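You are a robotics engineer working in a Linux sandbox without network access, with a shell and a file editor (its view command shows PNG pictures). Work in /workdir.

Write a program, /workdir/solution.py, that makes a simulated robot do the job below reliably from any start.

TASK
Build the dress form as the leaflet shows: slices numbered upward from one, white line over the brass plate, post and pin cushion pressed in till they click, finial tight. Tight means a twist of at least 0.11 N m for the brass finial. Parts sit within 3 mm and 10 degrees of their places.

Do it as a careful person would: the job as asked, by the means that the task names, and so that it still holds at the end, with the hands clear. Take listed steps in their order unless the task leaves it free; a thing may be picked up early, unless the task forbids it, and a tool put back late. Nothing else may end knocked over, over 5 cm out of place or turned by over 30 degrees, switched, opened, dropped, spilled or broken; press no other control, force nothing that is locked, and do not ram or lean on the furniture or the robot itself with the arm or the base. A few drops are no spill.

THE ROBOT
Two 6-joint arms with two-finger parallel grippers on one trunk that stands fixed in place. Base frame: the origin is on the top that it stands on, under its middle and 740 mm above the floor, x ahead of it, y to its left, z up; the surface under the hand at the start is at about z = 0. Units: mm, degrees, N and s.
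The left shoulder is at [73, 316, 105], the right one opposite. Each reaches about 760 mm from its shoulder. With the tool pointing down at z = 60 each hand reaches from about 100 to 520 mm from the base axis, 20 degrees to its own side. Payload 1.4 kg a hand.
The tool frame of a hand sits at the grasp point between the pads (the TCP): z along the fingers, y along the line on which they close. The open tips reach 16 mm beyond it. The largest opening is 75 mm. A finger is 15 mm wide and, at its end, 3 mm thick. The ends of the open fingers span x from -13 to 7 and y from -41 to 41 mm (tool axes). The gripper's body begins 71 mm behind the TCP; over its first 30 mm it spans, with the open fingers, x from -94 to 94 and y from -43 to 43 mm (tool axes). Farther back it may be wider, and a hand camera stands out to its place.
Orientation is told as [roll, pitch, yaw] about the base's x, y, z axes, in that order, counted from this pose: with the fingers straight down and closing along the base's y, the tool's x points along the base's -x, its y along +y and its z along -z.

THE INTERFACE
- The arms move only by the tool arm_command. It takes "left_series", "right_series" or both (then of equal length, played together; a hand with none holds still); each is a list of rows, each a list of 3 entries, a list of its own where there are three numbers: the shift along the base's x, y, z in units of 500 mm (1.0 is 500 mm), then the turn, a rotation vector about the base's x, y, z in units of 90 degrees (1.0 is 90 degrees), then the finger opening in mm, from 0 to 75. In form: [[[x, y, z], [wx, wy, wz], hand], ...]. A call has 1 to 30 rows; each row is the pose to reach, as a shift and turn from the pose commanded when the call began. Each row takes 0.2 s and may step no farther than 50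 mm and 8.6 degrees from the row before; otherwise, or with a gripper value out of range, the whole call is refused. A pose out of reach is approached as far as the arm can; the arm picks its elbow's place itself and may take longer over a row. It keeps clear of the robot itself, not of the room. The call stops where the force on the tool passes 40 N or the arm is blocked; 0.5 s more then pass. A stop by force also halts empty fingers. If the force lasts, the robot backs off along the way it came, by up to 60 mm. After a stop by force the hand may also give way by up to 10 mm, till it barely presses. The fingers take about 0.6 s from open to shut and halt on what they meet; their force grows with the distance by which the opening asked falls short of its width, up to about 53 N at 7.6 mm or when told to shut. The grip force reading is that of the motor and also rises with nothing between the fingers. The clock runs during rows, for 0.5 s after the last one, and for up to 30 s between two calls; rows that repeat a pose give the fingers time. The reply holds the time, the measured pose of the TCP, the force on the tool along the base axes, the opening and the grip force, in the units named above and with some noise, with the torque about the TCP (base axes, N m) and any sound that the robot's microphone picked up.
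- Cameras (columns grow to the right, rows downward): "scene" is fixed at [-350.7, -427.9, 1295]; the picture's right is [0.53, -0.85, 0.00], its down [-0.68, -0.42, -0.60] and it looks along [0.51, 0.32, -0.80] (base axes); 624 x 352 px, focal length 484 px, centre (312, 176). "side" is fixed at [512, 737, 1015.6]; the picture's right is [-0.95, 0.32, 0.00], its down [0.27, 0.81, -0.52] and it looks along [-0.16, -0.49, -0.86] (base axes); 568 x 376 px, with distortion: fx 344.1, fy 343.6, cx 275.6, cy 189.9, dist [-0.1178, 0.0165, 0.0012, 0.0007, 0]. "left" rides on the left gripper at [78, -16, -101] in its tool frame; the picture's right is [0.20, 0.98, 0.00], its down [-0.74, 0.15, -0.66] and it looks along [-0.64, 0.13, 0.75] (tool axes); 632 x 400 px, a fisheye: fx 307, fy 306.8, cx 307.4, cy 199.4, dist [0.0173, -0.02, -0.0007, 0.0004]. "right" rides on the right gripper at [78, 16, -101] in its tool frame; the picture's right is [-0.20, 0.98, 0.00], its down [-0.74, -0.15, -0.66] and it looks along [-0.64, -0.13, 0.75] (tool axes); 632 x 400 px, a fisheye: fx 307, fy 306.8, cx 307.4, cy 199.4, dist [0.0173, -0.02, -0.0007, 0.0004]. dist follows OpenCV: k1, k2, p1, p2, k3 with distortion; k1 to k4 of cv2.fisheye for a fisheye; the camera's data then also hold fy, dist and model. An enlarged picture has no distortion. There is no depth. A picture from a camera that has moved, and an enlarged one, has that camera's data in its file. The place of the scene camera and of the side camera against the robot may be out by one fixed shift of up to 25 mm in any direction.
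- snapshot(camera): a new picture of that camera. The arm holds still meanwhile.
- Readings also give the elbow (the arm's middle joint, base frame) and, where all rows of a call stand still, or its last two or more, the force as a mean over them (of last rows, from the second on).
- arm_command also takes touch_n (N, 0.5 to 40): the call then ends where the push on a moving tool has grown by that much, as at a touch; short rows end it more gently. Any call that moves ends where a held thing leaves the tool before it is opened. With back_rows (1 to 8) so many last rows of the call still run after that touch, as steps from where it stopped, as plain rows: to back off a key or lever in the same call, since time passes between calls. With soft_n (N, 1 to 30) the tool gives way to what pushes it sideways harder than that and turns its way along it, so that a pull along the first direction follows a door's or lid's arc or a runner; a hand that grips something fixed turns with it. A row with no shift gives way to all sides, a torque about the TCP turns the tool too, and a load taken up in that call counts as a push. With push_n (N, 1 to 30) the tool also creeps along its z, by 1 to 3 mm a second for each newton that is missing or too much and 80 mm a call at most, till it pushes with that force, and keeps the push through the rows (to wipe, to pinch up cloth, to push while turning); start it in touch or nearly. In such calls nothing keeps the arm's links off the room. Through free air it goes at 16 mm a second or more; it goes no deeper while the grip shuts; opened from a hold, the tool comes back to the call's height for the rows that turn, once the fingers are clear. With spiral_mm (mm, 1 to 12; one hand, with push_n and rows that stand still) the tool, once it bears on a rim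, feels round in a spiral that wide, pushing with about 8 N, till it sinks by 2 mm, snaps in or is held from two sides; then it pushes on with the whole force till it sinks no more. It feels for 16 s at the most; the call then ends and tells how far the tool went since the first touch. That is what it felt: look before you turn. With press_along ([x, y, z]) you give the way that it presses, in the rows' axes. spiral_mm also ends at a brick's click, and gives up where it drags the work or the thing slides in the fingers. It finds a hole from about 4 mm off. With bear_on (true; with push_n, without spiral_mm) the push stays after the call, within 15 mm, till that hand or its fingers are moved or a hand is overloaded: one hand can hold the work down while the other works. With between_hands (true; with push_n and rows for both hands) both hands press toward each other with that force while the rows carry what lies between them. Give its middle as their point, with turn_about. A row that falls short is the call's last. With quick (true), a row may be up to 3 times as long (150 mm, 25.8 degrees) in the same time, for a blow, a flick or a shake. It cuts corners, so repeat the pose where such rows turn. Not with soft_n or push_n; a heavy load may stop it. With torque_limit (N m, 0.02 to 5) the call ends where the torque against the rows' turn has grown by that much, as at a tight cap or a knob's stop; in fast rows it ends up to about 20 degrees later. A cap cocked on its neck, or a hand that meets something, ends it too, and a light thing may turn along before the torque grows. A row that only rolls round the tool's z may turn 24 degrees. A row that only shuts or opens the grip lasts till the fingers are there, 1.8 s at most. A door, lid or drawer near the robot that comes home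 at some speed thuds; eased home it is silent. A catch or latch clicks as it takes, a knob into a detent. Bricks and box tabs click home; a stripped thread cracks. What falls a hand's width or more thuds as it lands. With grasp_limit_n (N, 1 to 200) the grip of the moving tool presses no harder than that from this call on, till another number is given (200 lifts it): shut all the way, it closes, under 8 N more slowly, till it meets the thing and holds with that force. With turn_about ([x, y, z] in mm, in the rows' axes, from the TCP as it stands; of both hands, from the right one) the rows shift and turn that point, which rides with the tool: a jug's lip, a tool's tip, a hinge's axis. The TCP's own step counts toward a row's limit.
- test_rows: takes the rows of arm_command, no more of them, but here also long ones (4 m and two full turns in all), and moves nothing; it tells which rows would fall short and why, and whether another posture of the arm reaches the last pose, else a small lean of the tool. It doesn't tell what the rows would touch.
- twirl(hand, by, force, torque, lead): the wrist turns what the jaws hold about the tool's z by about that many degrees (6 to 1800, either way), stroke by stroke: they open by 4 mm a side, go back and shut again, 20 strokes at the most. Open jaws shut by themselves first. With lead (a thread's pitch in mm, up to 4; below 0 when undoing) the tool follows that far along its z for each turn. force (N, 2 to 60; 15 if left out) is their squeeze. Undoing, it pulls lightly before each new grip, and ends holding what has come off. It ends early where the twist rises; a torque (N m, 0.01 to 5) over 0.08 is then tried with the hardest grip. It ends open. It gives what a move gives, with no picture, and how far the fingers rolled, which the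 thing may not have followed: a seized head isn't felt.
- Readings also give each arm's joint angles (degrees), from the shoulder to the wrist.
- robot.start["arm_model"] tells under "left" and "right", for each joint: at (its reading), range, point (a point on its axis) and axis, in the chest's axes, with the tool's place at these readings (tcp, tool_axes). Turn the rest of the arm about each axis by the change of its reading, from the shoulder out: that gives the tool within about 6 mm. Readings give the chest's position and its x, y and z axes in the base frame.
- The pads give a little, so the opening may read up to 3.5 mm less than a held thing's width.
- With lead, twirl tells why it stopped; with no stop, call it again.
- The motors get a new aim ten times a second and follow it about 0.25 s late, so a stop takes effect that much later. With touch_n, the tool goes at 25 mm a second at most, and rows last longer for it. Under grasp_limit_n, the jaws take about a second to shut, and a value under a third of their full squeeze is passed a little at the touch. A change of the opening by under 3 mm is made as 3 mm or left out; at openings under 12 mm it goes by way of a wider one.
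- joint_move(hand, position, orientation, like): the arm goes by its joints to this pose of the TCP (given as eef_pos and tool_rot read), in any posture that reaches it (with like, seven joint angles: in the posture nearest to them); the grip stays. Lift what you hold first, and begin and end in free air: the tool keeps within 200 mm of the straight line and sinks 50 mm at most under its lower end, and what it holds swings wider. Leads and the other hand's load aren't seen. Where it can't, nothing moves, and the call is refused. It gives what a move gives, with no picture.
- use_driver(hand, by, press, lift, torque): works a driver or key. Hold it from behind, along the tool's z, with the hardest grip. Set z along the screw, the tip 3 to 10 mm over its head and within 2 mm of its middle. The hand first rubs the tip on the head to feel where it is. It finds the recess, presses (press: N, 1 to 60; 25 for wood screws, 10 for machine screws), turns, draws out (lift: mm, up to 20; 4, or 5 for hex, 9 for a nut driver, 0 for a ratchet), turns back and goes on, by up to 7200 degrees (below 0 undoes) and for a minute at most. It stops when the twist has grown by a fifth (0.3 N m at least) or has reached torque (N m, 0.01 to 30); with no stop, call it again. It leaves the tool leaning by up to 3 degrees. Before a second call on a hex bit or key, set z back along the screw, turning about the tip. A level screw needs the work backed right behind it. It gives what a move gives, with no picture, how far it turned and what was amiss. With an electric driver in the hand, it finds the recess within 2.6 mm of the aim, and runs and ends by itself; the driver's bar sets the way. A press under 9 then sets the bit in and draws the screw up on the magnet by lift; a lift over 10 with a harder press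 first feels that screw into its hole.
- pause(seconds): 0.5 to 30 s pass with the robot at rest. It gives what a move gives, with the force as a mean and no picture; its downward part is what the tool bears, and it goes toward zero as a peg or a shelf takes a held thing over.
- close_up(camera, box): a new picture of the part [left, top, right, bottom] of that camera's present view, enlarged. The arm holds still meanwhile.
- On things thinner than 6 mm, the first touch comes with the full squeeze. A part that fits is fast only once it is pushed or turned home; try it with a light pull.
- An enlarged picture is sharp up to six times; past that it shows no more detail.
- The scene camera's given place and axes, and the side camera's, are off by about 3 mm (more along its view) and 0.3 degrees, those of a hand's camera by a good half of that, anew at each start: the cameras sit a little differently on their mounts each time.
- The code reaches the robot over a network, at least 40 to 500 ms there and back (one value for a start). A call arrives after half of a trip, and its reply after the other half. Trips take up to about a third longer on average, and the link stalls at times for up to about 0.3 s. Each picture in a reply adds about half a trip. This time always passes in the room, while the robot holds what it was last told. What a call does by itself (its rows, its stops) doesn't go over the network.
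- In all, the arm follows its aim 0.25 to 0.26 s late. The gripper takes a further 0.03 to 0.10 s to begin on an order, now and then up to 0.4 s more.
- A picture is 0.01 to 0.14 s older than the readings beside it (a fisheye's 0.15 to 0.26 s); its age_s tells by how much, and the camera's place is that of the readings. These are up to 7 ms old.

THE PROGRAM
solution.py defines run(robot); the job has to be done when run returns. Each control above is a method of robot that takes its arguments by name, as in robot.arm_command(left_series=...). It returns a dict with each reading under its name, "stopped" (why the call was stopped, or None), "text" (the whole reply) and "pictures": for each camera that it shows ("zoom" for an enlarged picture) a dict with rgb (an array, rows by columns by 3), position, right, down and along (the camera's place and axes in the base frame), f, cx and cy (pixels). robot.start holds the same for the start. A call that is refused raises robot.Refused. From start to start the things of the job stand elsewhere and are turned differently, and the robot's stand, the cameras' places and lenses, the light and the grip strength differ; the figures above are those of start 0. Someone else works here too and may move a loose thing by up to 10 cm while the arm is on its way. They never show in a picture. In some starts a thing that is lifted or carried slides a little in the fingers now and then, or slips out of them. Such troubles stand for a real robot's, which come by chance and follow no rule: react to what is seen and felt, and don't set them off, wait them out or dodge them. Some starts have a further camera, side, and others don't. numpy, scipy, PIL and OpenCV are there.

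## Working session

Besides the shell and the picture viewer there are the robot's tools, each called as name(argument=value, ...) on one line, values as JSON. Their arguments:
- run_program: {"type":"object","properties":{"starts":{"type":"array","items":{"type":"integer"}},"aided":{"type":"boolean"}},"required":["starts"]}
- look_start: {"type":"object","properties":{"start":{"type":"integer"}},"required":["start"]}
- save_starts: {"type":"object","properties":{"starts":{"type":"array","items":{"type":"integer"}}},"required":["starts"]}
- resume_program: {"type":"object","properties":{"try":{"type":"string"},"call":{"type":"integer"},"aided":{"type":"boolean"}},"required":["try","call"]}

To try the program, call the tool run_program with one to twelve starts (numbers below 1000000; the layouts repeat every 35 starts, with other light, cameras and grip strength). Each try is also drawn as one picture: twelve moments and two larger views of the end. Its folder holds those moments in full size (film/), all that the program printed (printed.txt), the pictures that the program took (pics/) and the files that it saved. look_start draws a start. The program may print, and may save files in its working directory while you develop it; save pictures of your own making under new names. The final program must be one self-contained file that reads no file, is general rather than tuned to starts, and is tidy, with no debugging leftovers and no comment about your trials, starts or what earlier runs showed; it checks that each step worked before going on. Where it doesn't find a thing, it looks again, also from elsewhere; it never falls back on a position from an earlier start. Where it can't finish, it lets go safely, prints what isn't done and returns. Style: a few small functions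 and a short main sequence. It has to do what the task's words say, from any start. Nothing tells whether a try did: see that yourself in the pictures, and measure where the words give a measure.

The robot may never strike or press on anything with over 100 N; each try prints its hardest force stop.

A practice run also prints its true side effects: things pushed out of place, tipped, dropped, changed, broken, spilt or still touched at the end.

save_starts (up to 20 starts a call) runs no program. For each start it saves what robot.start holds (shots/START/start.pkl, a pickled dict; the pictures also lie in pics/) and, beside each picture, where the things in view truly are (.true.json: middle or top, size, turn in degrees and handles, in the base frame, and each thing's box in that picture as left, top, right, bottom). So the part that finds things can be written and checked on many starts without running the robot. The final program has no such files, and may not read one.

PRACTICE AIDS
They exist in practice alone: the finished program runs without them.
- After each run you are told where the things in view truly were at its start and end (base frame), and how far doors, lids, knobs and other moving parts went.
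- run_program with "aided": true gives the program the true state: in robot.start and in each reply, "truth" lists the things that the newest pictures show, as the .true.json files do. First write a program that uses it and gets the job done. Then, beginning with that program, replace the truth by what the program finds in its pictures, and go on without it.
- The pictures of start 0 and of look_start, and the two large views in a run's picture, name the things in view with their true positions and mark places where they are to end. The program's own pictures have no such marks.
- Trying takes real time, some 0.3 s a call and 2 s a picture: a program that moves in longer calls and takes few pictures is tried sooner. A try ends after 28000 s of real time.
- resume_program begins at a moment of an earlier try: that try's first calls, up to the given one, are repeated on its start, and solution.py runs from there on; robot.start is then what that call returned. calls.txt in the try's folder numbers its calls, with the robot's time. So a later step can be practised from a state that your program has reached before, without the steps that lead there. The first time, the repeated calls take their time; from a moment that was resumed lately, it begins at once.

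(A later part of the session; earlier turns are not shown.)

```bash
cd /workdir; cat src/h_ufind.py src/i_handle.py
```

```text
# ---------------------------------------------------------------- finding the kit

def isolation(image, radius, but):
    """How much each cell differs from those at a radius from it, in all but so many of twelve directions."""
    centre = cv2.GaussianBlur(image, None, radius / 5 / Ground.CELL)
    around = np.rint(toward(np.arange(0.0, 360, 30))[:, :2] * radius / Ground.CELL).astype(int)
    return np.nan_to_num(np.sort([norm(centre - np.roll(centre, offset, (0, 1))) for offset in around], 0)[but])


def grounded(part, pose, floor):
    """A pose raised or lowered till the part touches the floor."""
    points = apply(pose, part.solid)
    return shifted(pose, UP * np.max(floor.at(points) - points[:, 2]))


def postures(part, middle, floor, rest, yaws):
    """Ways in which a part may rest with its middle over a point; on a step in the floor it may also lean."""
    around = toward(np.arange(0.0, 360, 15))
    uphill = floor.at(middle + np.array([0.5, 1])[:, None, None] * part.radius * around).sum(0) @ around
    leans = np.arange(0, np.degrees(np.arctan2(BOARD, 0.6 * part.radius)), 8) if norm(uphill) > 1 else [0]
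    turns = [rot(angle * unit(np.cross(uphill, UP))) @ rot(UP * yaw) @ rot([0, rest, 0]) for angle in leans for yaw in yaws]
    return [grounded(part, frame(turn, middle) @ frame(at=-UP * part.height / 2), floor) for turn in turns]


def print_match(part, pose, pictures):
    """How well a slice's number matches what the pictures show in the place of its label."""
    middle, half = label_of(part.number)
    dots = np.pad(np.unpackbits(np.frombuffer(bytes.fromhex(NUMERALS[part.number - 1]), np.uint8)).reshape(16, 16), 1)
    grid = middle + np.pad(np.moveaxis(np.indices((24, 24)), 0, -1) - 11.5, ((0, 0), (0, 0), (0, 1))) * half / 10
    matches = []
    for picture in pictures:
        grain = norm(apply(pose, middle) - picture.eye) / picture.focal[0]
        seen = picture.colours(picture.project(apply(pose, grid))).mean(2)
        ink = cv2.GaussianBlur(dots.astype(np.float32), None, 0.3 + 0.7 * grain)
        matches.append(cv2.matchTemplate(seen, -ink, cv2.TM_CCOEFF_NORMED).max())
    return float(np.mean(matches))


def unlike(bench, part, tone):
    """How far a tone is from a part's own; about 1 is usual."""
    return norm((tone - bench.wood - part.tint) / [0.25, 0.13, 0.2])


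def merit(bench, part, fit, pictures):
    """How plainly a fit shows that very part, by its edges and its number or colour; above 0.3 it counts as seen."""
    if part.number:
        return fit.score + print_match(part, fit.pose, pictures) - 0.75
    if part.tint is None:
        return fit.score
    points = apply(fit.pose, 0.8 * part.solid + 0.1 * part.height * UP)
    tone = np.median([tones(picture.colours(picture.project(points), picture.smoothed(1))) for picture in pictures], (0, 1))
    return fit.score - 0.15 * max(0, unlike(bench, part, tone) - 1.2)


class Search:
    """Looks for things around a point, in pictures taken from several sides."""

    def __init__(self, bench, pictures, centre, reach):
        self.bench, self.pictures, self.found = bench, pictures, {}
        (top, bottom), (left, right) = Ground.cells(centre + np.outer([-1, 1], [reach, reach, 0]))
        area = Ground().surface[max(top, 40):min(bottom, 430), left:right]
        self.places, self.open = [area + height * UP for height in (12, 20, 29)], bench.stand().at(area) < 30
        self.layers = [overhead(pictures, places) for places in self.places]
        self.brightness = [np.nan_to_num(layer[..., 0], nan=bench.wood[0]) for layer in self.layers]

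    def fit(self, thing, poses, spread, count=4):
        """The best fit of a thing near any of some poses: its merit, the thing and its pose."""
        middles = [pose @ frame(at=UP * thing.height / 2) for pose in poses]
        views = best_views(self.pictures, middles[0][:3, 3], count)
        if len(views) < 2:
            return -1.0, thing, poses[0]
        guesses = [Guess(thing, pose, views, spread, middle) for pose, middle in zip(poses, middles)]
        fit = locate(*guesses, tries=2 + len(poses) // 12, step=1.5)
        return merit(self.bench, thing, fit, views), thing, fit.pose

    def pattern(self, images, pattern, turns, count):
        return pattern_places(images, self.places, pattern, turns, count, self.open)

    def taken(self, point):
        return any(cKDTree(part.points[:, :2]).query(point[:2])[0] < 6 or norm((part.middle - point)[:2]) < 0.55 * part.radius * (part.radius < 60)
                   for part in self.found)

    def accept(self, fits):
        """Gives things their poses, the plainest first and one to a place."""
        for value, thing, pose in sorted(fits, key=lambda fit: -fit[0]):
            if value > 0.3 and thing not in self.found and not self.taken(apply(pose, UP * thing.height / 2)):
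                thing.pose, self.found[thing] = pose, value

    def base(self):
        brass = self.pattern([self.layers[0][..., 2]], [(1, (-9, 9), (-28, 28)), (-1, (-18, 18), (-37, 37))], range(0, 180, 4), 4)
        poses = [pose @ flat((0, 0, PLATE - pose[2, 3]), turn) @ flat((42, 0, 0)) for pose in brass for turn in (0, 180)]
        return [self.fit(self.bench.base, [pose], (3, 3, 1, 0.2, 0.2, 3), 6) for pose in poses]

    def post(self):
        post, floor, fits = self.bench.post, self.bench.footing(), []
        for places, image in zip(self.places, self.brightness):
            bar = [(1, (-125, 125), (-4, 4)), (-1, (-125, 125), (-14, 14))]
            for middle in pattern_places([ndimage.white_tophat(image, 9).clip(0, 0.2)], [places], bar, range(0, 180, 2), 2, self.open):
                poses = [middle @ frame(rot(UP * turn) @ rot([0, 90, 0]), -5 * UP) @ frame(at=-UP * 126) for turn in (0, 180)]
                fits += [self.fit(post, [pose], (1.5, 2.5, 5, 1, 1, 1), 6) for pose in poses]
        return fits

    def slices(self, parts):
        marks = [(-1, (-5, 5), (-5, 5)), (0.7, (7, 18), (-2.5, 2.5)), (0.7, (-8, 8), (-25, -12)), (-0.4, (-16, 16), (-12, 14))]
        images = [(image - ndimage.median_filter(image, 15)).clip(-0.2, 0.2) for image in self.brightness[:2]]
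        floor, fits = self.bench.footing(), []
        for pose in self.pattern(images, marks, range(0, 360, 10), 22):
            value, _, pose = self.fit(MARKS, postures(MARKS, pose[:3, 3], floor, 0, [heading(pose[:3, 0])]), (3, 3, 3, 3, 3, 5))
            if value > 0.25:
                views = best_views(self.pictures, pose[:3, 3], 3)
                for part in sorted(parts, key=lambda part: -print_match(part, pose, views))[:3]:
                    fits.append(self.fit(part, [pose], (1, 1, 1.5, 3, 3, 3)))
        return fits

    def spots(self):
        """Places where something stands out from the floor, with its tone there; the plainest first."""
        spots = []
        for places, layer in zip(self.places, self.layers):
            strength = np.maximum(isolation(layer, 11, 1), isolation(layer, 28, 1)) * self.open
            peaks = (strength == ndimage.maximum_filter(strength, 13)) & (strength > 0.15)
            spots += zip(strength[peaks], places[peaks], cv2.medianBlur(cv2.medianBlur(layer, 5), 5)[peaks])
        return [spot[1:] for spot in sorted(spots, key=lambda spot: -spot[0])]

    def anywhere(self, part, spots, rests):
        """Fits of a part, resting in any of some ways, at the spots that may be it."""
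        floor, tried, fits = self.bench.footing(), [], []
        for point, tone in spots:
            fresh = not self.taken(point) and all(norm(point - other) > 10 for other in tried)
            if len(tried) < 12 and fresh and (part.number or unlike(self.bench, part, tone * [0, 1, 1] + (self.bench.wood + part.tint) * [1, 0, 0]) < 1.8):
                tried.append(point)
                poses = [pose for rest in rests for pose in postures(part, point, floor, rest, range(0, 360, 15) if part.number or rest % 180 else [0])]
                fits.append(self.fit(part, poses, (6, 6, 1, 3, 3, 4 if part.number or rests[0] else 0.1), 3))
        return fits

    def take_stock(self, parts):
        """Finds what it can of some loose parts."""
        if self.bench.post in parts:
            self.accept(self.post())
        self.accept(self.slices([part for part in parts if part.number]))
        spots = self.spots()
        self.accept([fit for part in parts if part.tint for fit in self.anywhere(part, spots, [0])])
        for part in parts:
            if self.found.get(part, 0) < 0.42 and (part.number and part not in self.found or len(part.rests) > 1):
                known = [(self.found.pop(part), part, part.pose)] if part in self.found else []
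                self.accept(known + self.anywhere(part, spots, part.rests[1:] or [0]))


# ---------------------------------------------------------------- taking and leaving things

def pinch(point, azimuth, tilt, depth):
    """The hand's pose that has a point between its pads, with the fingertips at most so far below it."""
    sine, cosine = np.sin(np.radians(tilt)), max(0.1, np.cos(np.radians(tilt)))
    toward_edge = np.clip(tilt / 8, -4, 4) if depth < 8 else 0
    beyond = np.clip((depth - (7 - abs(toward_edge)) * abs(sine)) / cosine, 2, 10)
    return tool(point, azimuth, tilt) @ frame(at=(-toward_edge, 0, beyond - 16))


def hole_pinch(part, azimuth, tilt, side):
    """The hand's pose that has one fingertip's corner in a slice's hole and the other one outside its wall."""
    outward = toward(azimuth + 90 * side)
    bottom, top = (np.max(outline @ outward) for outline in np.split(part.solid, 2))
    ahead, down, _ = HOLE * toward(2 * tilt)
    corner = outward * (HOLE + top + (bottom - top) * down / SLICE) / 2 - ahead * toward(azimuth) + UP * (SLICE - down)
    return tool(corner, azimuth, tilt) @ frame(at=(-7, 0, -16))


def hover(hand, by=60.0):
    """The hand's pose drawn up and back from a grasp."""
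    return shifted(hand, by * unit(UP - hand[..., :3, 2]))


def taper(part, outward):
    """By what angle a slice's wall leans inward on the side that faces a direction."""
    bottom, top = (np.max(outward @ outline.T, -1) for outline in np.split(part.solid, 2))
    return np.degrees(np.arctan2(bottom - top, SLICE))


def wedge(part, grasp):
    """The angle by which a pinch on a slice has to rely on friction."""
    closing = grasp[..., :3, 1]
    outward = closing * np.sign(-inv(grasp)[..., 1, 3:])
    return np.where(by_hole(part, grasp), taper(part, outward), taper(part, closing) + taper(part, -closing)) / 2


def grasps(part):
    """Poses of the hand on a part, in the part's frame."""
    if part.name == "post":
        ways = itertools.product([UP * z for z in (95, 110, 125, 140)], range(0, 360, 90), [*range(-100, -55, 5), *range(60, 105, 5)])
    elif part.number:
        middle = (part.solid.min(0) + part.solid.max(0)) / 2 * [1, 0, 0]
        ways = itertools.product([middle + UP * (part.waist + up) for up in (0, 3)], range(0, 360, 90), range(-30, 55, 5))
        inner = itertools.product(range(0, 360, 90), range(25, 55, 5), (1, -1))
        found = np.array([pinch(*way, part.depth) for way in ways] + [hole_pinch(part, *way) for way in inner])
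        return found[(width(part, found) < 67) & (wedge(part, found) < np.where(by_hole(part, found), 10, 14))]
    else:
        tilts = range(-30, 55, 5) if lean(part.pose) < 45 else range(-130, 135, 10)
        ways = itertools.product([UP * (part.waist + up) for up in (0, 2)], range(0, 360, 15), tilts)
    return np.array([pinch(*way, part.depth) for way in ways])


def by_hole(part, grasp):
    return (np.abs(apply(inv(grasp), UP[None] * SLICE)[..., 0, 1]) > 8.5) & bool(part.number)


def width(part, grasp):
    beside = np.abs(apply(inv(grasp), UP[None] * SLICE)[..., 0, 1])
    return np.where(by_hole(part, grasp), 2 * (beside - HOLE), np.ptp(apply(inv(grasp), part.solid)[..., 1], axis=-1))


def opening(part, grasp):
    return float(min(75, np.max(width(part, grasp) + np.where(by_hole(part, grasp), 7, 12))))


def strain(arm, poses):
    """Grows as poses come near the ends of the arm's joints."""
    return np.nan_to_num((np.clip(1 - leeway(arm.joints_for(poses)) / 15, 0, 1) ** 2).sum(-1), nan=9)


def grasp_costs(room, part, hands, choices):
    """How awkward it is to take or leave a part with each of these poses of the hand; inf where it is barred."""
    margin = np.full(len(hands), -1.0)
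    widths = np.round(width(part, choices))
    for size in np.unique(widths):
        same = widths == size
        margin[same] = room.margin(hands[same], opening(part, choices[same]))
        for by in (20, 60):
            same &= margin > 0
            if same.any():
                margin[same] = np.minimum(margin[same], room.margin(hover(hands[same], by), opening(part, choices[same])))
    askew = np.abs(hands[:, 2, 1])
    return np.where(margin > 0, 8 / np.maximum(margin, 1) + strain(room.arm, hands) + strain(room.arm, hover(hands, 70)).clip(0, 2) + 3 * askew ** 2, np.inf)


def preference(part, choices, tilt):
    """Dislike of grasps for leaning otherwise than wished and for pinching a part away from its waist."""
    leaning = np.degrees(np.arctan2(-choices[:, 2, 0], -choices[:, 2, 2]))
    if part.name == "post":
        return np.abs(choices[:, 2, 3] + 6 * choices[:, 2, 2] - part.waist) / 30 + np.abs(np.abs(leaning) - 65) / 20
    shallow = apply(choices, [(7, 0, 16), (-7, 0, 16)])[..., 2].min(1) - part.waist + part.depth
    cost = np.abs(leaning - tilt) / 15 + np.clip(shallow, 0, 3) * (part.depth < 8) + 0.7 * (width(part, choices) > 59)
    if part.number:
        cost = np.where(by_hole(part, choices), 3 + np.abs(leaning - 42) / 10, cost) + np.maximum(wedge(part, choices), 0) ** 2 / 20
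    return cost


def refit(part, pose, picture):
    """The fit of a part that lies near a pose."""
    if part.name == "post":
        return locate(Guess(part, pose, [picture], (4, 2, 2, 1, 1, 0.5), pose @ frame(at=UP * part.waist)))
    spread = (5, 5, 1.5, 2, 2, 5) if part.number or lean(pose) > 45 else (5, 5, 1.5, 2, 2, 0.1)
    return locate(Guess(part, pose, [picture], spread))


def take(bench, arm, part, grasp):
    """Looks at a part from close by, grasps it and lifts it."""
    arm.grip(opening(part, grasp))
    bench.move(arm, hover(part.pose @ grasp))
    arm.settle(hover(part.pose @ grasp), within=2)
    picture = arm.close_up(part.middle, part.radius + 12)
    fit = refit(part, part.pose, picture)
    trace("look", picture, part=part.name, pose=fit.pose, score=fit.score, was=part.pose)
    if fit.score < 0.3:
        raise Failed(f"the {part.name} is not where it was")
    part.pose = pose = fit.pose
    hand = pose @ grasp
    if by_hole(part, grasp):
        for _ in range(3):
            arm.settle(shifted(hand, 9 * UP))
            arm.line(shifted(hand, -2 * UP), step=3, rest=1)
            if abs((inv(hand) @ arm.pose)[1, 3]) < 1.8:
                break
    else:
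        arm.settle(hover(hand, 20))
        arm.line(hand, step=6, rest=1)
        arm.settle(hand, within=1, tries=2)
    trace("at", arm, off=(inv(hand) @ arm.pose)[:3, 3])
    if apart(arm.pose, hand)[0] > 4.5:
        raise Failed(f"the fingers do not get to the {part.name}")
    gap = arm.grip(0, 200 if part.name in ("pin cushion", "post", "finial") else 20 if by_hole(part, grasp) else 30)
    trace("gripped", arm, want=width(part, grasp))
    if not -6 < gap - width(part, grasp) < 3:
        raise Failed(f"the fingers missed the {part.name}")
    arm.load, arm.held = part, inv(arm.pose) @ pose
    arm.held[1, 3] = inv(grasp)[1, 3]
    arm.line(hover(hand), rest=1)
    check_held(arm)


def held_guess(arm, pictures):
    spread = (2.5, 0.7, 2.5, 1.5, 3, 1.5) if arm.load.name != "post" else (4, 0.5, 4, 0.7, 2, 0.7)
    return Guess(arm.load, arm.pose @ arm.held, pictures, spread, arm.pose @ frame(at=UP * 10))


def check_held(arm, picture=None):
    """Measures how the hand holds its load."""
    part, hand = arm.load, arm.pose
    picture = picture or arm.close_up(hand[:3, 3], min(part.radius + 8, 60))
    sideways = (0, 10, -10) if part.number else (0,)
    fit = locate_widely(held_guess(arm, [picture]), itertools.product(sideways, range(-30, 31, 10), sideways), (5, 2, 5, 5, 5, 5))
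    trace("held", picture, part=part.name, pose=fit.pose, score=fit.score, was=hand @ arm.held)
    if fit.score < 0.35:
        raise Failed(f"the {part.name} is not in the fingers as it should be")
    arm.held = inv(hand) @ fit.pose


def release(arm):
    """Opens the fingers and draws the hand back from what it held."""
    part, hand = arm.load, arm.pose
    part.pose, arm.load = hand @ arm.held, None
    arm.grip(opening(part, inv(arm.held)))
    arm.reckon()
    arm.line(hover(hand), step=10, rest=1)


def put(bench, arm, pose):
    """Sets the load down on the table."""
    part, hand = arm.load, pose @ inv(arm.held)
    bench.move(arm, hover(hand))
    check_held(arm)
    hand = pose @ inv(arm.held)
    arm.settle(hover(hand, 15), within=1.5)
    arm.line(shifted(hand, -1.5 * UP), step=4, rest=1)
    trace("put", arm, off=(inv(hand) @ arm.pose)[:3, 3])
    release(arm)
    picture = arm.close_up(part.middle, part.radius + 12)
    fit = refit(part, pose, picture)
    part.pose = fit.pose
    trace("look", picture, part=part.name, pose=part.pose, score=fit.score, was=pose)


def free_spots(bench, part):
    """Level places on the table with room for a part, and how much room each has."""
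    floor = bench.floor.with_solid(bench.base.points).heights
    step = cv2.morphologyEx(floor, cv2.MORPH_GRADIENT, np.ones((3, 3))) > 2
    taken = bench.things(part).with_solid(bench.base.points).heights > 0
    level, room = (cv2.distanceTransform((~mask).astype(np.uint8), cv2.DIST_L2, 5)[::8, ::8] * Ground.CELL for mask in (step, taken))
    good = (level > part.radius + 4) & (room > part.radius + 12) & (Ground.PLACES[::8, ::8, 0] > 90)
    return np.dstack([Ground.PLACES, floor])[::8, ::8][good], room[good] - part.radius


def restage(bench, part, builder, wanted):
    """Moves a part to where the building arm can take it by one of the wanted grasps, or at least toward there."""
    choices, rooms = grasps(part), {arm: bench.room(arm, part, alone=True) for arm in bench.arms}
    costs = {arm: grasp_costs(rooms[arm], part, part.pose @ choices, choices) + preference(part, choices, 15) for arm in bench.arms}
    picks = [(cost[i], arm, choices[i]) for arm, cost in costs.items() for i in np.argsort(cost)[:25] if np.isfinite(cost[i])]
    if not picks:
        raise Failed(f"no way to grasp the {part.name}")
    spots, room = free_spots(bench, part)
    away = norm((spots - builder.foot)[:, :2])
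    order = np.abs(away - 340) / 150 + 40 / np.minimum(room, 80) + norm(spots - part.middle) / 400
    facing = heading(-wanted[0][:3, 0])
    plans = []
    for k in np.argsort(order)[:400]:
        if sum(cost < 50 for cost, *_ in plans) > 60:
            break
        for off in (0, 35, -35, 70, -70, 180):
            pose = flat(spots[k], heading(spots[k] - builder.foot) + off - facing)
            ways = [(cost, arm, grasp) for cost, arm, grasp in picks if arm.reaches([pose @ grasp, hover(pose @ grasp)])]
            after = min(50, grasp_costs(rooms[builder], part, pose @ wanted, wanted).min()) if ways else 50
            for cost, arm, grasp in sorted(ways, key=lambda way: way[0])[:3]:
                cost += grasp_costs(rooms[arm], part, (pose @ grasp)[None], grasp[None])[0]
                plans += [(cost + after + order[k] + abs(off) / 70, arm, grasp, pose)] if np.isfinite(cost) else []
    if not plans:
        raise Failed(f"no place for the {part.name}")
    _, arm, grasp, pose = min(plans, key=lambda plan: plan[0])
    trace("restage", arm, part=part.name, to=pose[:3, 3], cost=_)
    take(bench, arm, part, grasp)
    put(bench, arm, pose)
```

```bash
cd /workdir; cat src/j_job.py dev/e6.py
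```

```text
# ---------------------------------------------------------------- the job

def builder_of(bench):
    return min(bench.arms, key=lambda arm: norm(bench.base.pose[:3, 3] - arm.foot))


def watch(bench, arm, point):
    """Brings the other arm's camera to where it sees a point from beside the working hand."""
    other, hand = bench.other(arm), arm.pose
    body = arm.body(arm.joints[None], arm.hand_points(75.0))[0][0]
    room = Room(other, bench.floor, bench.things().with_points(body, 25))
    ways = np.array(list(itertools.product(range(-130, 131, 10), range(0, 50, 10), (170, 220, 280, 350, 430))), float)
    eyes = other.mount()[:3, 3] + ways[:, 2:] * unit(np.array([-1.0, 0, 1]))
    poses = np.array([tool(point, azimuth, tilt) for azimuth, tilt, _ in ways]) @ frame(at=-eyes)
    sights = unit(apply(poses, other.mount()[None, :3, 3])[:, 0] - point)
    far = body[norm(body - point) > 60][::3] - point
    hidden = (unit(far) @ sights.T > np.cos(0.2)).any(0)
    cost = ways[:, 2] / 120 + 2 * (1 - np.abs(sights @ hand[:3, 1])) + 3 * np.abs(sights[:, 2] - 0.35) + 5 * hidden + strain(other, poses)
    cost[room.margin(poses, 75.0) < 14] = np.inf
    cost += 0.6 * (apart(poses, other.pose)[0] > 25)
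    if not np.isfinite(cost).any():
        raise Failed("no place to watch from")
    if apart(poses[cost.argmin()], other.pose)[0] > 25 or other.gap < 75:
        other.grip(75)
        bench.move(other, poses[cost.argmin()])


def hand_hulls(arm):
    return [apply(arm.pose, filled(solid, 20)) for solid in arm.hand_solids(float(arm.value("finger_gap")))]


def measure_pair(bench, arm, target, point, watched):
    """Measures the load and what it goes on, near a point, in the same pictures."""
    part, hand, other = arm.load, arm.pose, bench.other(arm)
    own = arm.close_up(hand[:3, 3] if part is bench.post else point, 50)
    check_held(arm, own)

    def aim(pictures, pose, spread):
        load = [apply(hand @ arm.held, part.solid)]
        return Guess(target, pose, [picture.without(load, 2) for picture in pictures], (*spread, 0.1, 0.1, 0.3), frame(at=point))

    pictures, found = [own], locate(aim([own], bench.base.pose @ target.seat, (4, 4, 1.5)))
    if watched:
        side = other.close_up(point + 12 * UP, 55)
        seen = locate(Guess(part, hand @ arm.held, [side.without(hand_hulls(arm), 3)], (4, 4, 4, 0.3, 0.3, 0.3)), step=1.5)
        trace("side", side.without(hand_hulls(arm), 3), part=part.name, pose=seen.pose, score=seen.score, was=hand @ arm.held)
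        if seen.score > 0.45:
            side.pose = shifted(side.pose, (hand @ arm.held - seen.pose)[:3, 3])
            pictures.append(side.without(hand_hulls(arm), 2))
            found = locate(aim(pictures, found.pose, (3, 3, 3)))
    guesses = [held_guess(arm, pictures), aim(pictures, found.pose, (4, 4, 3 if watched else 1.5))]
    (pose, found), met = fit_together(guesses, [guess.pose for guess in guesses], [0.01, 3][:len(pictures)], 2.5 + 2 * (part is bench.post))
    trace("align", pictures[0], part=part.name, pose=pose, score=share(met[0]), was=hand @ arm.held, target=(target.name, found, share(met[1])), **({"side": pictures[1]} if len(pictures) > 1 else {}))
    if min(map(share, met)) < 0.3:
        raise Failed(f"the {part.name} and the {target.name} are not seen as they should be")
    arm.held = inv(hand) @ pose
    bench.set_base(flat((found @ inv(target.seat))[:3, 3], heading(found[:3, 0])))


def align(bench, arm, target, place, watched):
    """Holds the load at a place in the base's frame, as the cameras see it against the target."""
    for _ in range(5):
        was = bench.base.pose
        arm.settle(was @ place @ inv(arm.held), within=0.6)
        measure_pair(bench, arm, target, (was @ place)[:3, 3] - 10 * UP, watched)
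        error = inv(bench.base.pose @ place) @ arm.pose @ arm.held
        trace("error", arm, error=error[:3, 3], turn=rotvec(error))
        if norm(error[:3, 3] * [1, 1, 0.5]) < 1.5 and norm(rotvec(error)) < 1.5 and apart(was, bench.base.pose)[0] < 1:
            return
    if norm(error[:2, 3]) > 2.5 or norm(rotvec(error)) > 2.5:
        raise Failed(f"the {arm.load.name} cannot be held steady over its place")


def sink(arm, start, depth, steer=False):
    """Lowers the hand in small steps till it is so deep under a pose or gets no further. Tells if it got there."""
    lead = 0.0
    while (left := arm.pose[2, 3] - start[2, 3] + depth) > 1 and lead < 12:
        was, by = arm.pose, min(3.5, left + 0.5)
        stopped = arm.line(shifted(arm.goal, 0.7 * steer * (start - was)[:3, 3] * [1, 1, 0] - by * UP))
        lead = 12 if stopped else max(0.0, lead + by + (arm.pose - was)[2, 3])
        trace("sink", arm, depth=(start - arm.pose)[2, 3], lead=lead, off=(arm.pose - start)[:2, 3], turn=rotvec(arm.pose @ inv(start)))
    return lead < 12


def wiggle(arm):
    """Circles and twists the load a little, with the push that is on it."""
    hand, axis = arm.goal, (arm.pose @ arm.held)[:3, 3]
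    arm.follow([shifted(turned(hand, UP * 2.5 * np.sin(np.radians(a / 2)), axis), 3 * toward(a)) for a in range(0, 720, 45)] + [hand])
    trace("wiggle", arm)


def ease(arm, by):
    """Takes the push off the hand after it has been sunk onto something."""
    arm.line(shifted(arm.goal, by * UP))
    arm.reckon()


def press_home(arm):
    """Presses down ever harder till it clicks."""
    arm.aim, arm.sounds, origin = arm.joints, "", arm.joints
    for force in range(6, 37, 5):
        stopped = arm.press(origin, force)
        trace("press", arm, force=force)
        if stopped or arm.clicked:
            break
    if not stopped:
        arm.press(arm.joints, 1)
    arm.reckon()
    return arm.clicked


def look_at_base(bench, arm):
    picture = arm.close_up(bench.base.pose[:3, 3], 65).without([part.points for part in bench.parts if part.mounted])
    fit = locate(Guess(bench.base, bench.base.pose, [picture], (6, 6, 1.5, 0.2, 0.2, 3)))
    trace("base", picture, part="base", pose=fit.pose, score=fit.score, was=bench.base.pose)
    if fit.score < 0.4:
        raise Failed("the base is not where it was")
    bench.set_base(fit.pose)


def turn_base(bench):
    """Turns the base so that the arm can hold slices by their narrow way at the top of the post."""
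    arm, base = builder_of(bench), bench.base
    by = wrap(heading(base.pose[:3, 3] - arm.foot) - heading(base.pose[:3, 1]), 180)
    if abs(by) < 20:
        return
    by -= 8 * np.sign(by)
    choices = np.array([pinch(UP * base.waist, azimuth, tilt, base.depth) for azimuth in range(0, 360, 90) for tilt in (0, 10, 20)])
    room = bench.room(arm, base, alone=True)
    sweep = np.array([turned(base.pose, UP * angle, base.pose[:3, 3]) @ choices for angle in np.linspace(0, by, 8)])
    cost = np.where(room.margin(np.concatenate([sweep, hover(sweep)]), 50) > 0, 0, np.inf).max(0) + strain(arm, sweep.reshape(-1, 4, 4)).reshape(8, -1).max(0)
    grasp = choices[cost.argmin()]
    arm.grip(50)
    bench.move(arm, hover(base.pose @ grasp))
    look_at_base(bench, arm)
    arm.settle(hover(base.pose @ grasp, 25))
    arm.line(base.pose @ grasp, step=6, rest=1)
    arm.grip(0, 40)
    hand = arm.pose
    arm.play(arm.joints_for(np.array([turned(hand, UP * angle, base.pose[:3, 3]) for angle in np.linspace(0, by, 20)])), rest=1)
    moved = arm.pose @ inv(hand) @ base.pose
    bench.set_base(flat([*moved[:2, 3], base.pose[2, 3]], heading(moved[:3, 0])))
    arm.grip(50)
    arm.line(hover(arm.pose), rest=1)
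    look_at_base(bench, arm)


def places_for(part, height):
    """A part's poses over its seat that are all the same to it, in the base's frame."""
    turns = [0] if part.number else range(0, 360, 90 if part.name == "post" else 15)
    return np.array([frame(at=UP * (height - part.seat[2, 3])) @ part.seat @ flat((0, 0, 0), turn) for turn in turns])


def entry_height(bench, part):
    """Height of a part's bottom, in the base's frame, as it comes to what it goes on."""
    return {bench.cushion: 11.5, bench.post: SOCKET}.get(part, POST)


def placing_costs(bench, room, part, choices):
    """For each grasp and each of the part's equal places: how awkward it is to bring the part there."""
    places = bench.base.pose @ places_for(part, entry_height(bench, part))
    hands = places[None] @ choices[:, None]
    costs = sum(strain(room.arm, shifted(hands, UP * up).reshape(-1, 4, 4)) for up in (18, -12)).reshape(hands.shape[:2])
    costs += np.abs(wrap(heading(-hands[..., :3, 0]) - heading(places[0, :3, 3] - room.arm.foot))) / 90
    for i in range(len(choices)):
        for k in np.argsort(costs[i])[:4]:
            if costs[i, k] < 9 and room.margin([shifted(hands[i, k], UP * up) for up in (18, 4 if by_hole(part, choices[i]) else -8)], opening(part, choices[i])).min() >= 4:
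                costs[i, np.arange(len(places)) != k] = np.inf
                break
        else:
            costs[i] = np.inf
    return costs


def fetch(bench, part):
    """Gets a part into the building arm's hand, held so that it can be mounted."""
    arm = builder_of(bench)
    for _ in range(4):
        choices, room = grasps(part), bench.room(arm, part, alone=True)
        costs = placing_costs(bench, room, part, choices).min(1) + preference(part, choices, 10 if part is bench.cushion else 40)
        choices, costs = choices[np.isfinite(costs)], costs[np.isfinite(costs)]
        if not len(choices):
            raise Failed(f"the {part.name} cannot be brought to its place")
        total = costs + grasp_costs(room, part, part.pose @ choices, choices)
        if total.min() < costs.min() + 6:
            trace("fetch", arm, part=part.name, cost=(total.min(), costs.min()), tilt=lean(choices[total.argmin()] @ np.diag([1, -1, -1, 1])))
            take(bench, arm, part, choices[total.argmin()])
            return arm
        restage(bench, part, arm, choices[np.argsort(costs)[:1]])
    raise Failed(f"the {part.name} cannot be grasped the right way")


def summit(bench):
    """What shows of the post's upper end, as a thing to aim at."""
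    post, last = bench.post, [part for part in bench.parts if part.mounted][-1]
    top = 0 if last is post else last.seat[2, 3] + last.height
    shape = [post.shape[post.shape[:, 2] > top]]
    if top > POST - 25:
        shape.append(last.shape + np.pad(last.seat[:3, 3], (0, 10)))
    return Thing("post", np.concatenate(shape), post.solid, seat=post.seat)


def bring(bench, part, above=5.0):
    """Fetches a part and holds it right over what it goes on. Returns the arm and its pose as the part enters."""
    arm, entry = fetch(bench, part), entry_height(bench, part)
    costs = placing_costs(bench, bench.room(arm, part, alone=True), part, inv(arm.held)[None])[0]
    if not np.isfinite(costs).any():
        raise Failed(f"the {part.name} sits badly in the fingers")
    place = places_for(part, entry + above)[costs.argmin()]
    hand, watched = bench.base.pose @ place @ inv(arm.held), True
    bench.move(arm, shifted(hand, UP * 14))
    if watched:
        watch(bench, arm, apply(bench.base.pose, place[:3, 3]))
    align(bench, arm, summit(bench) if entry == POST else bench.base, place, watched)
    return arm, shifted(bench.base.pose @ place @ inv(arm.held), -UP * above)


def mount_cushion(bench):
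    arm, entry = bring(bench, bench.cushion)
    sink(arm, entry, 0, steer=True)
    sink(arm, entry, 11.5)
    clicked = press_home(arm)
    release(arm)
    bench.cushion.mounted = True
    look_at_base(bench, arm)


def mount_post(bench):
    post = bench.post
    arm, entry = bring(bench, post, 9)
    sink(arm, entry, 0, steer=True)
    sink(arm, entry, SOCKET)
    release(arm)
    post.pose = bench.base.pose @ frame(at=UP * 4)
    radial = heading(post.pose[:3, 3] - arm.foot)
    choices = np.array([pinch(UP * (POST - below), azimuth, tilt, 9) for azimuth in range(0, 360, 90) for tilt in (10, 15, 20, 25) for below in (55, 65)])
    hands = post.pose @ choices
    cost = strain(arm, hands) + strain(arm, backed(hands, 30)) + np.abs(choices[:, 2, 2] + 1) * 10 + np.abs(wrap(heading(-hands[:, :3, 0]) - radial)) / 30
    hand = hands[cost.argmin()]
    trace("top", arm, hand=hand[:3, 3], cost=cost.min(), tilt=lean(hand @ np.diag([1, -1, -1, 1])))
    arm.grip(40)
    before = shifted(hand, -55 * toward(heading(-hand[:3, 0])) - 20 * UP)
    bench.move(arm, before)
    arm.settle(before)
    picture = arm.close_up(apply(post.pose, UP * 170), 45)
    fit = locate(Guess(post, post.pose, [picture], (4, 4, 0.3, 0.3, 0.3, 0.5), post.pose @ frame(at=UP * 200)))
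    trace("top", picture, part="post", pose=fit.pose, score=fit.score, was=post.pose)
    hand = fit.pose @ choices[cost.argmin()]
    arm.line(hand, step=6, rest=1)
    arm.settle(hand)
    arm.grip(0)
    press_home(arm)
    arm.grip(40)
    arm.line(before, rest=1)
    post.mounted = True
    bench.set_base(bench.base.pose)


def backed(hand, by):
    return shifted(hand, -by * hand[..., :3, 2])


def mount_on_post(bench, part):
    arm, entry = bring(bench, part)
    room = bench.room(arm, *(other for other in bench.parts if other is not bench.post))
    depths = np.arange(POST - part.seat[2, 3] - 1, 0, -3.0)[::-1]
    clear = room.margin(shifted(entry, -UP * depths[:, None]), opening(part, inv(arm.held))) >= 4
    if by_hole(part, inv(arm.held)):
        sink(arm, entry, 7.5, steer=True)
    else:
        depth = depths[np.logical_and.accumulate(clear)].max()
        sink(arm, entry, min(depth, 10), steer=True)
        passed = sink(arm, entry, min(depth, 22))
        if not passed:
            wiggle(arm)
            ease(arm, 6)
            passed = sink(arm, entry, min(depth, 22))
        if passed:
            stopped = arm.line(shifted(arm.goal, -UP * (depth - (entry - arm.pose)[2, 3])), step=5, touch_n=5)
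            trace("down", arm, depth=(entry - arm.pose)[2, 3], want=depth, off=(arm.pose - entry)[:2, 3], stopped=str(stopped))
        else:
            ease(arm, 9)
    release(arm)
    part.mounted = True
    bench.set_base(bench.base.pose)
    for eye in bench.arms:
        picture = eye.close_up(part.middle, 60)
        fit = locate(Guess(part, part.pose, [picture.without([bench.post.points[bench.post.points[:, 2] > part.middle[2]]])], (1.5, 1.5, 3, 1, 1, 2)))
        trace("seat", picture, part=part.name, pose=fit.pose, score=fit.score, was=part.pose)
def swing_range(bench, arm, hand, axis):
    angles = np.arange(-120, 121, 4.0)
    poses = np.array([turned(hand, UP * a, axis) for a in angles])
    room = bench.room(arm, *bench.parts[-3:], bench.post)
    ok = (room.margin(poses, 36) >= 8) & np.isfinite(arm.joints_for(poses, 6)[:, 0] + arm.joints_for(shifted(poses, -10 * UP), 6)[:, 0])
    labels, _ = ndimage.label(ok)
    best = labels == np.bincount(labels[ok]).argmax() if ok.any() else ok
    return (angles[best].min(), angles[best].max()) if ok.any() else (0, 0)


def swing(arm, hand, axis, start, end, step=6, **options):
    return arm.follow([turned(hand, UP * a, axis) for a in np.linspace(start, end, int(abs(end - start) / step) + 2)[1:]], rest=2, **options)


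def run(robot):
    bench = restored(robot)
    part = bench.finial
    if not part.mounted:
        arm, entry = bring(bench, part)
        axis = apply(bench.base.pose, UP * POST)
        bench.park(bench.other(arm))
        sink(arm, entry, 0, steer=True)
        sink(arm, entry, 10)
        ease(arm, 7)
        low, high = swing_range(bench, arm, arm.pose, axis)
        swing(arm, arm.pose, axis, 0, low)
        release(arm)
        part.mounted = True
        checkpoint(bench, "finial placed")
    arm = builder_of(bench)
    arm.grip(40)
    def hand_on():
        return pinch(apply(part.pose, UP * 9), heading(part.middle - arm.foot), 65, 6)
    def look():
        picture = arm.close_up(part.middle, 40)
        fit = locate(Guess(part, flat(part.pose[:3, 3]), [picture], (2, 2, 2, 0.3, 0.3, 0.1)))
        trace("finial", picture, part="finial", pose=fit.pose, score=fit.score, was=flat(part.pose[:3, 3]))
        part.pose = fit.pose
    bench.move(arm, backed(hand_on(), 45))
    look()
    arm.line(hand_on(), step=8, rest=1)
    low, high = swing_range(bench, arm, hand_on(), part.middle)
    print("range", low, high, file=OUT, flush=True)
    at, tight = 0, 0
    for stroke in range(34):
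        look()
        hand, axis = hand_on(), part.middle
        swing(arm, hand, axis, at, high)
        arm.settle(turned(hand, UP * high, axis), 1.2, 3)
        gap = arm.grip(0, 30)
        T0 = arm.value("wrist_torque")
        arm.reckon()
        stopped = swing(arm, shifted(hand, -0.5 * UP), axis, high, low, torque_limit=0.2)
        at = wrap(heading(arm.pose[:3, 1]) - heading(hand[:3, 1]))
        trace("swing", arm, a=at, T0=100 * T0, T=100 * arm.value("wrist_torque"), off=(arm.pose - turned(hand, UP * at, axis))[:3, 3], motor=arm.value("gripper_force"))
        arm.grip(36)
        arm.reckon()
        if stroke == 15:
            checkpoint(bench, "16 strokes")
        if stopped:
            break
    checkpoint(bench, "tight")
```

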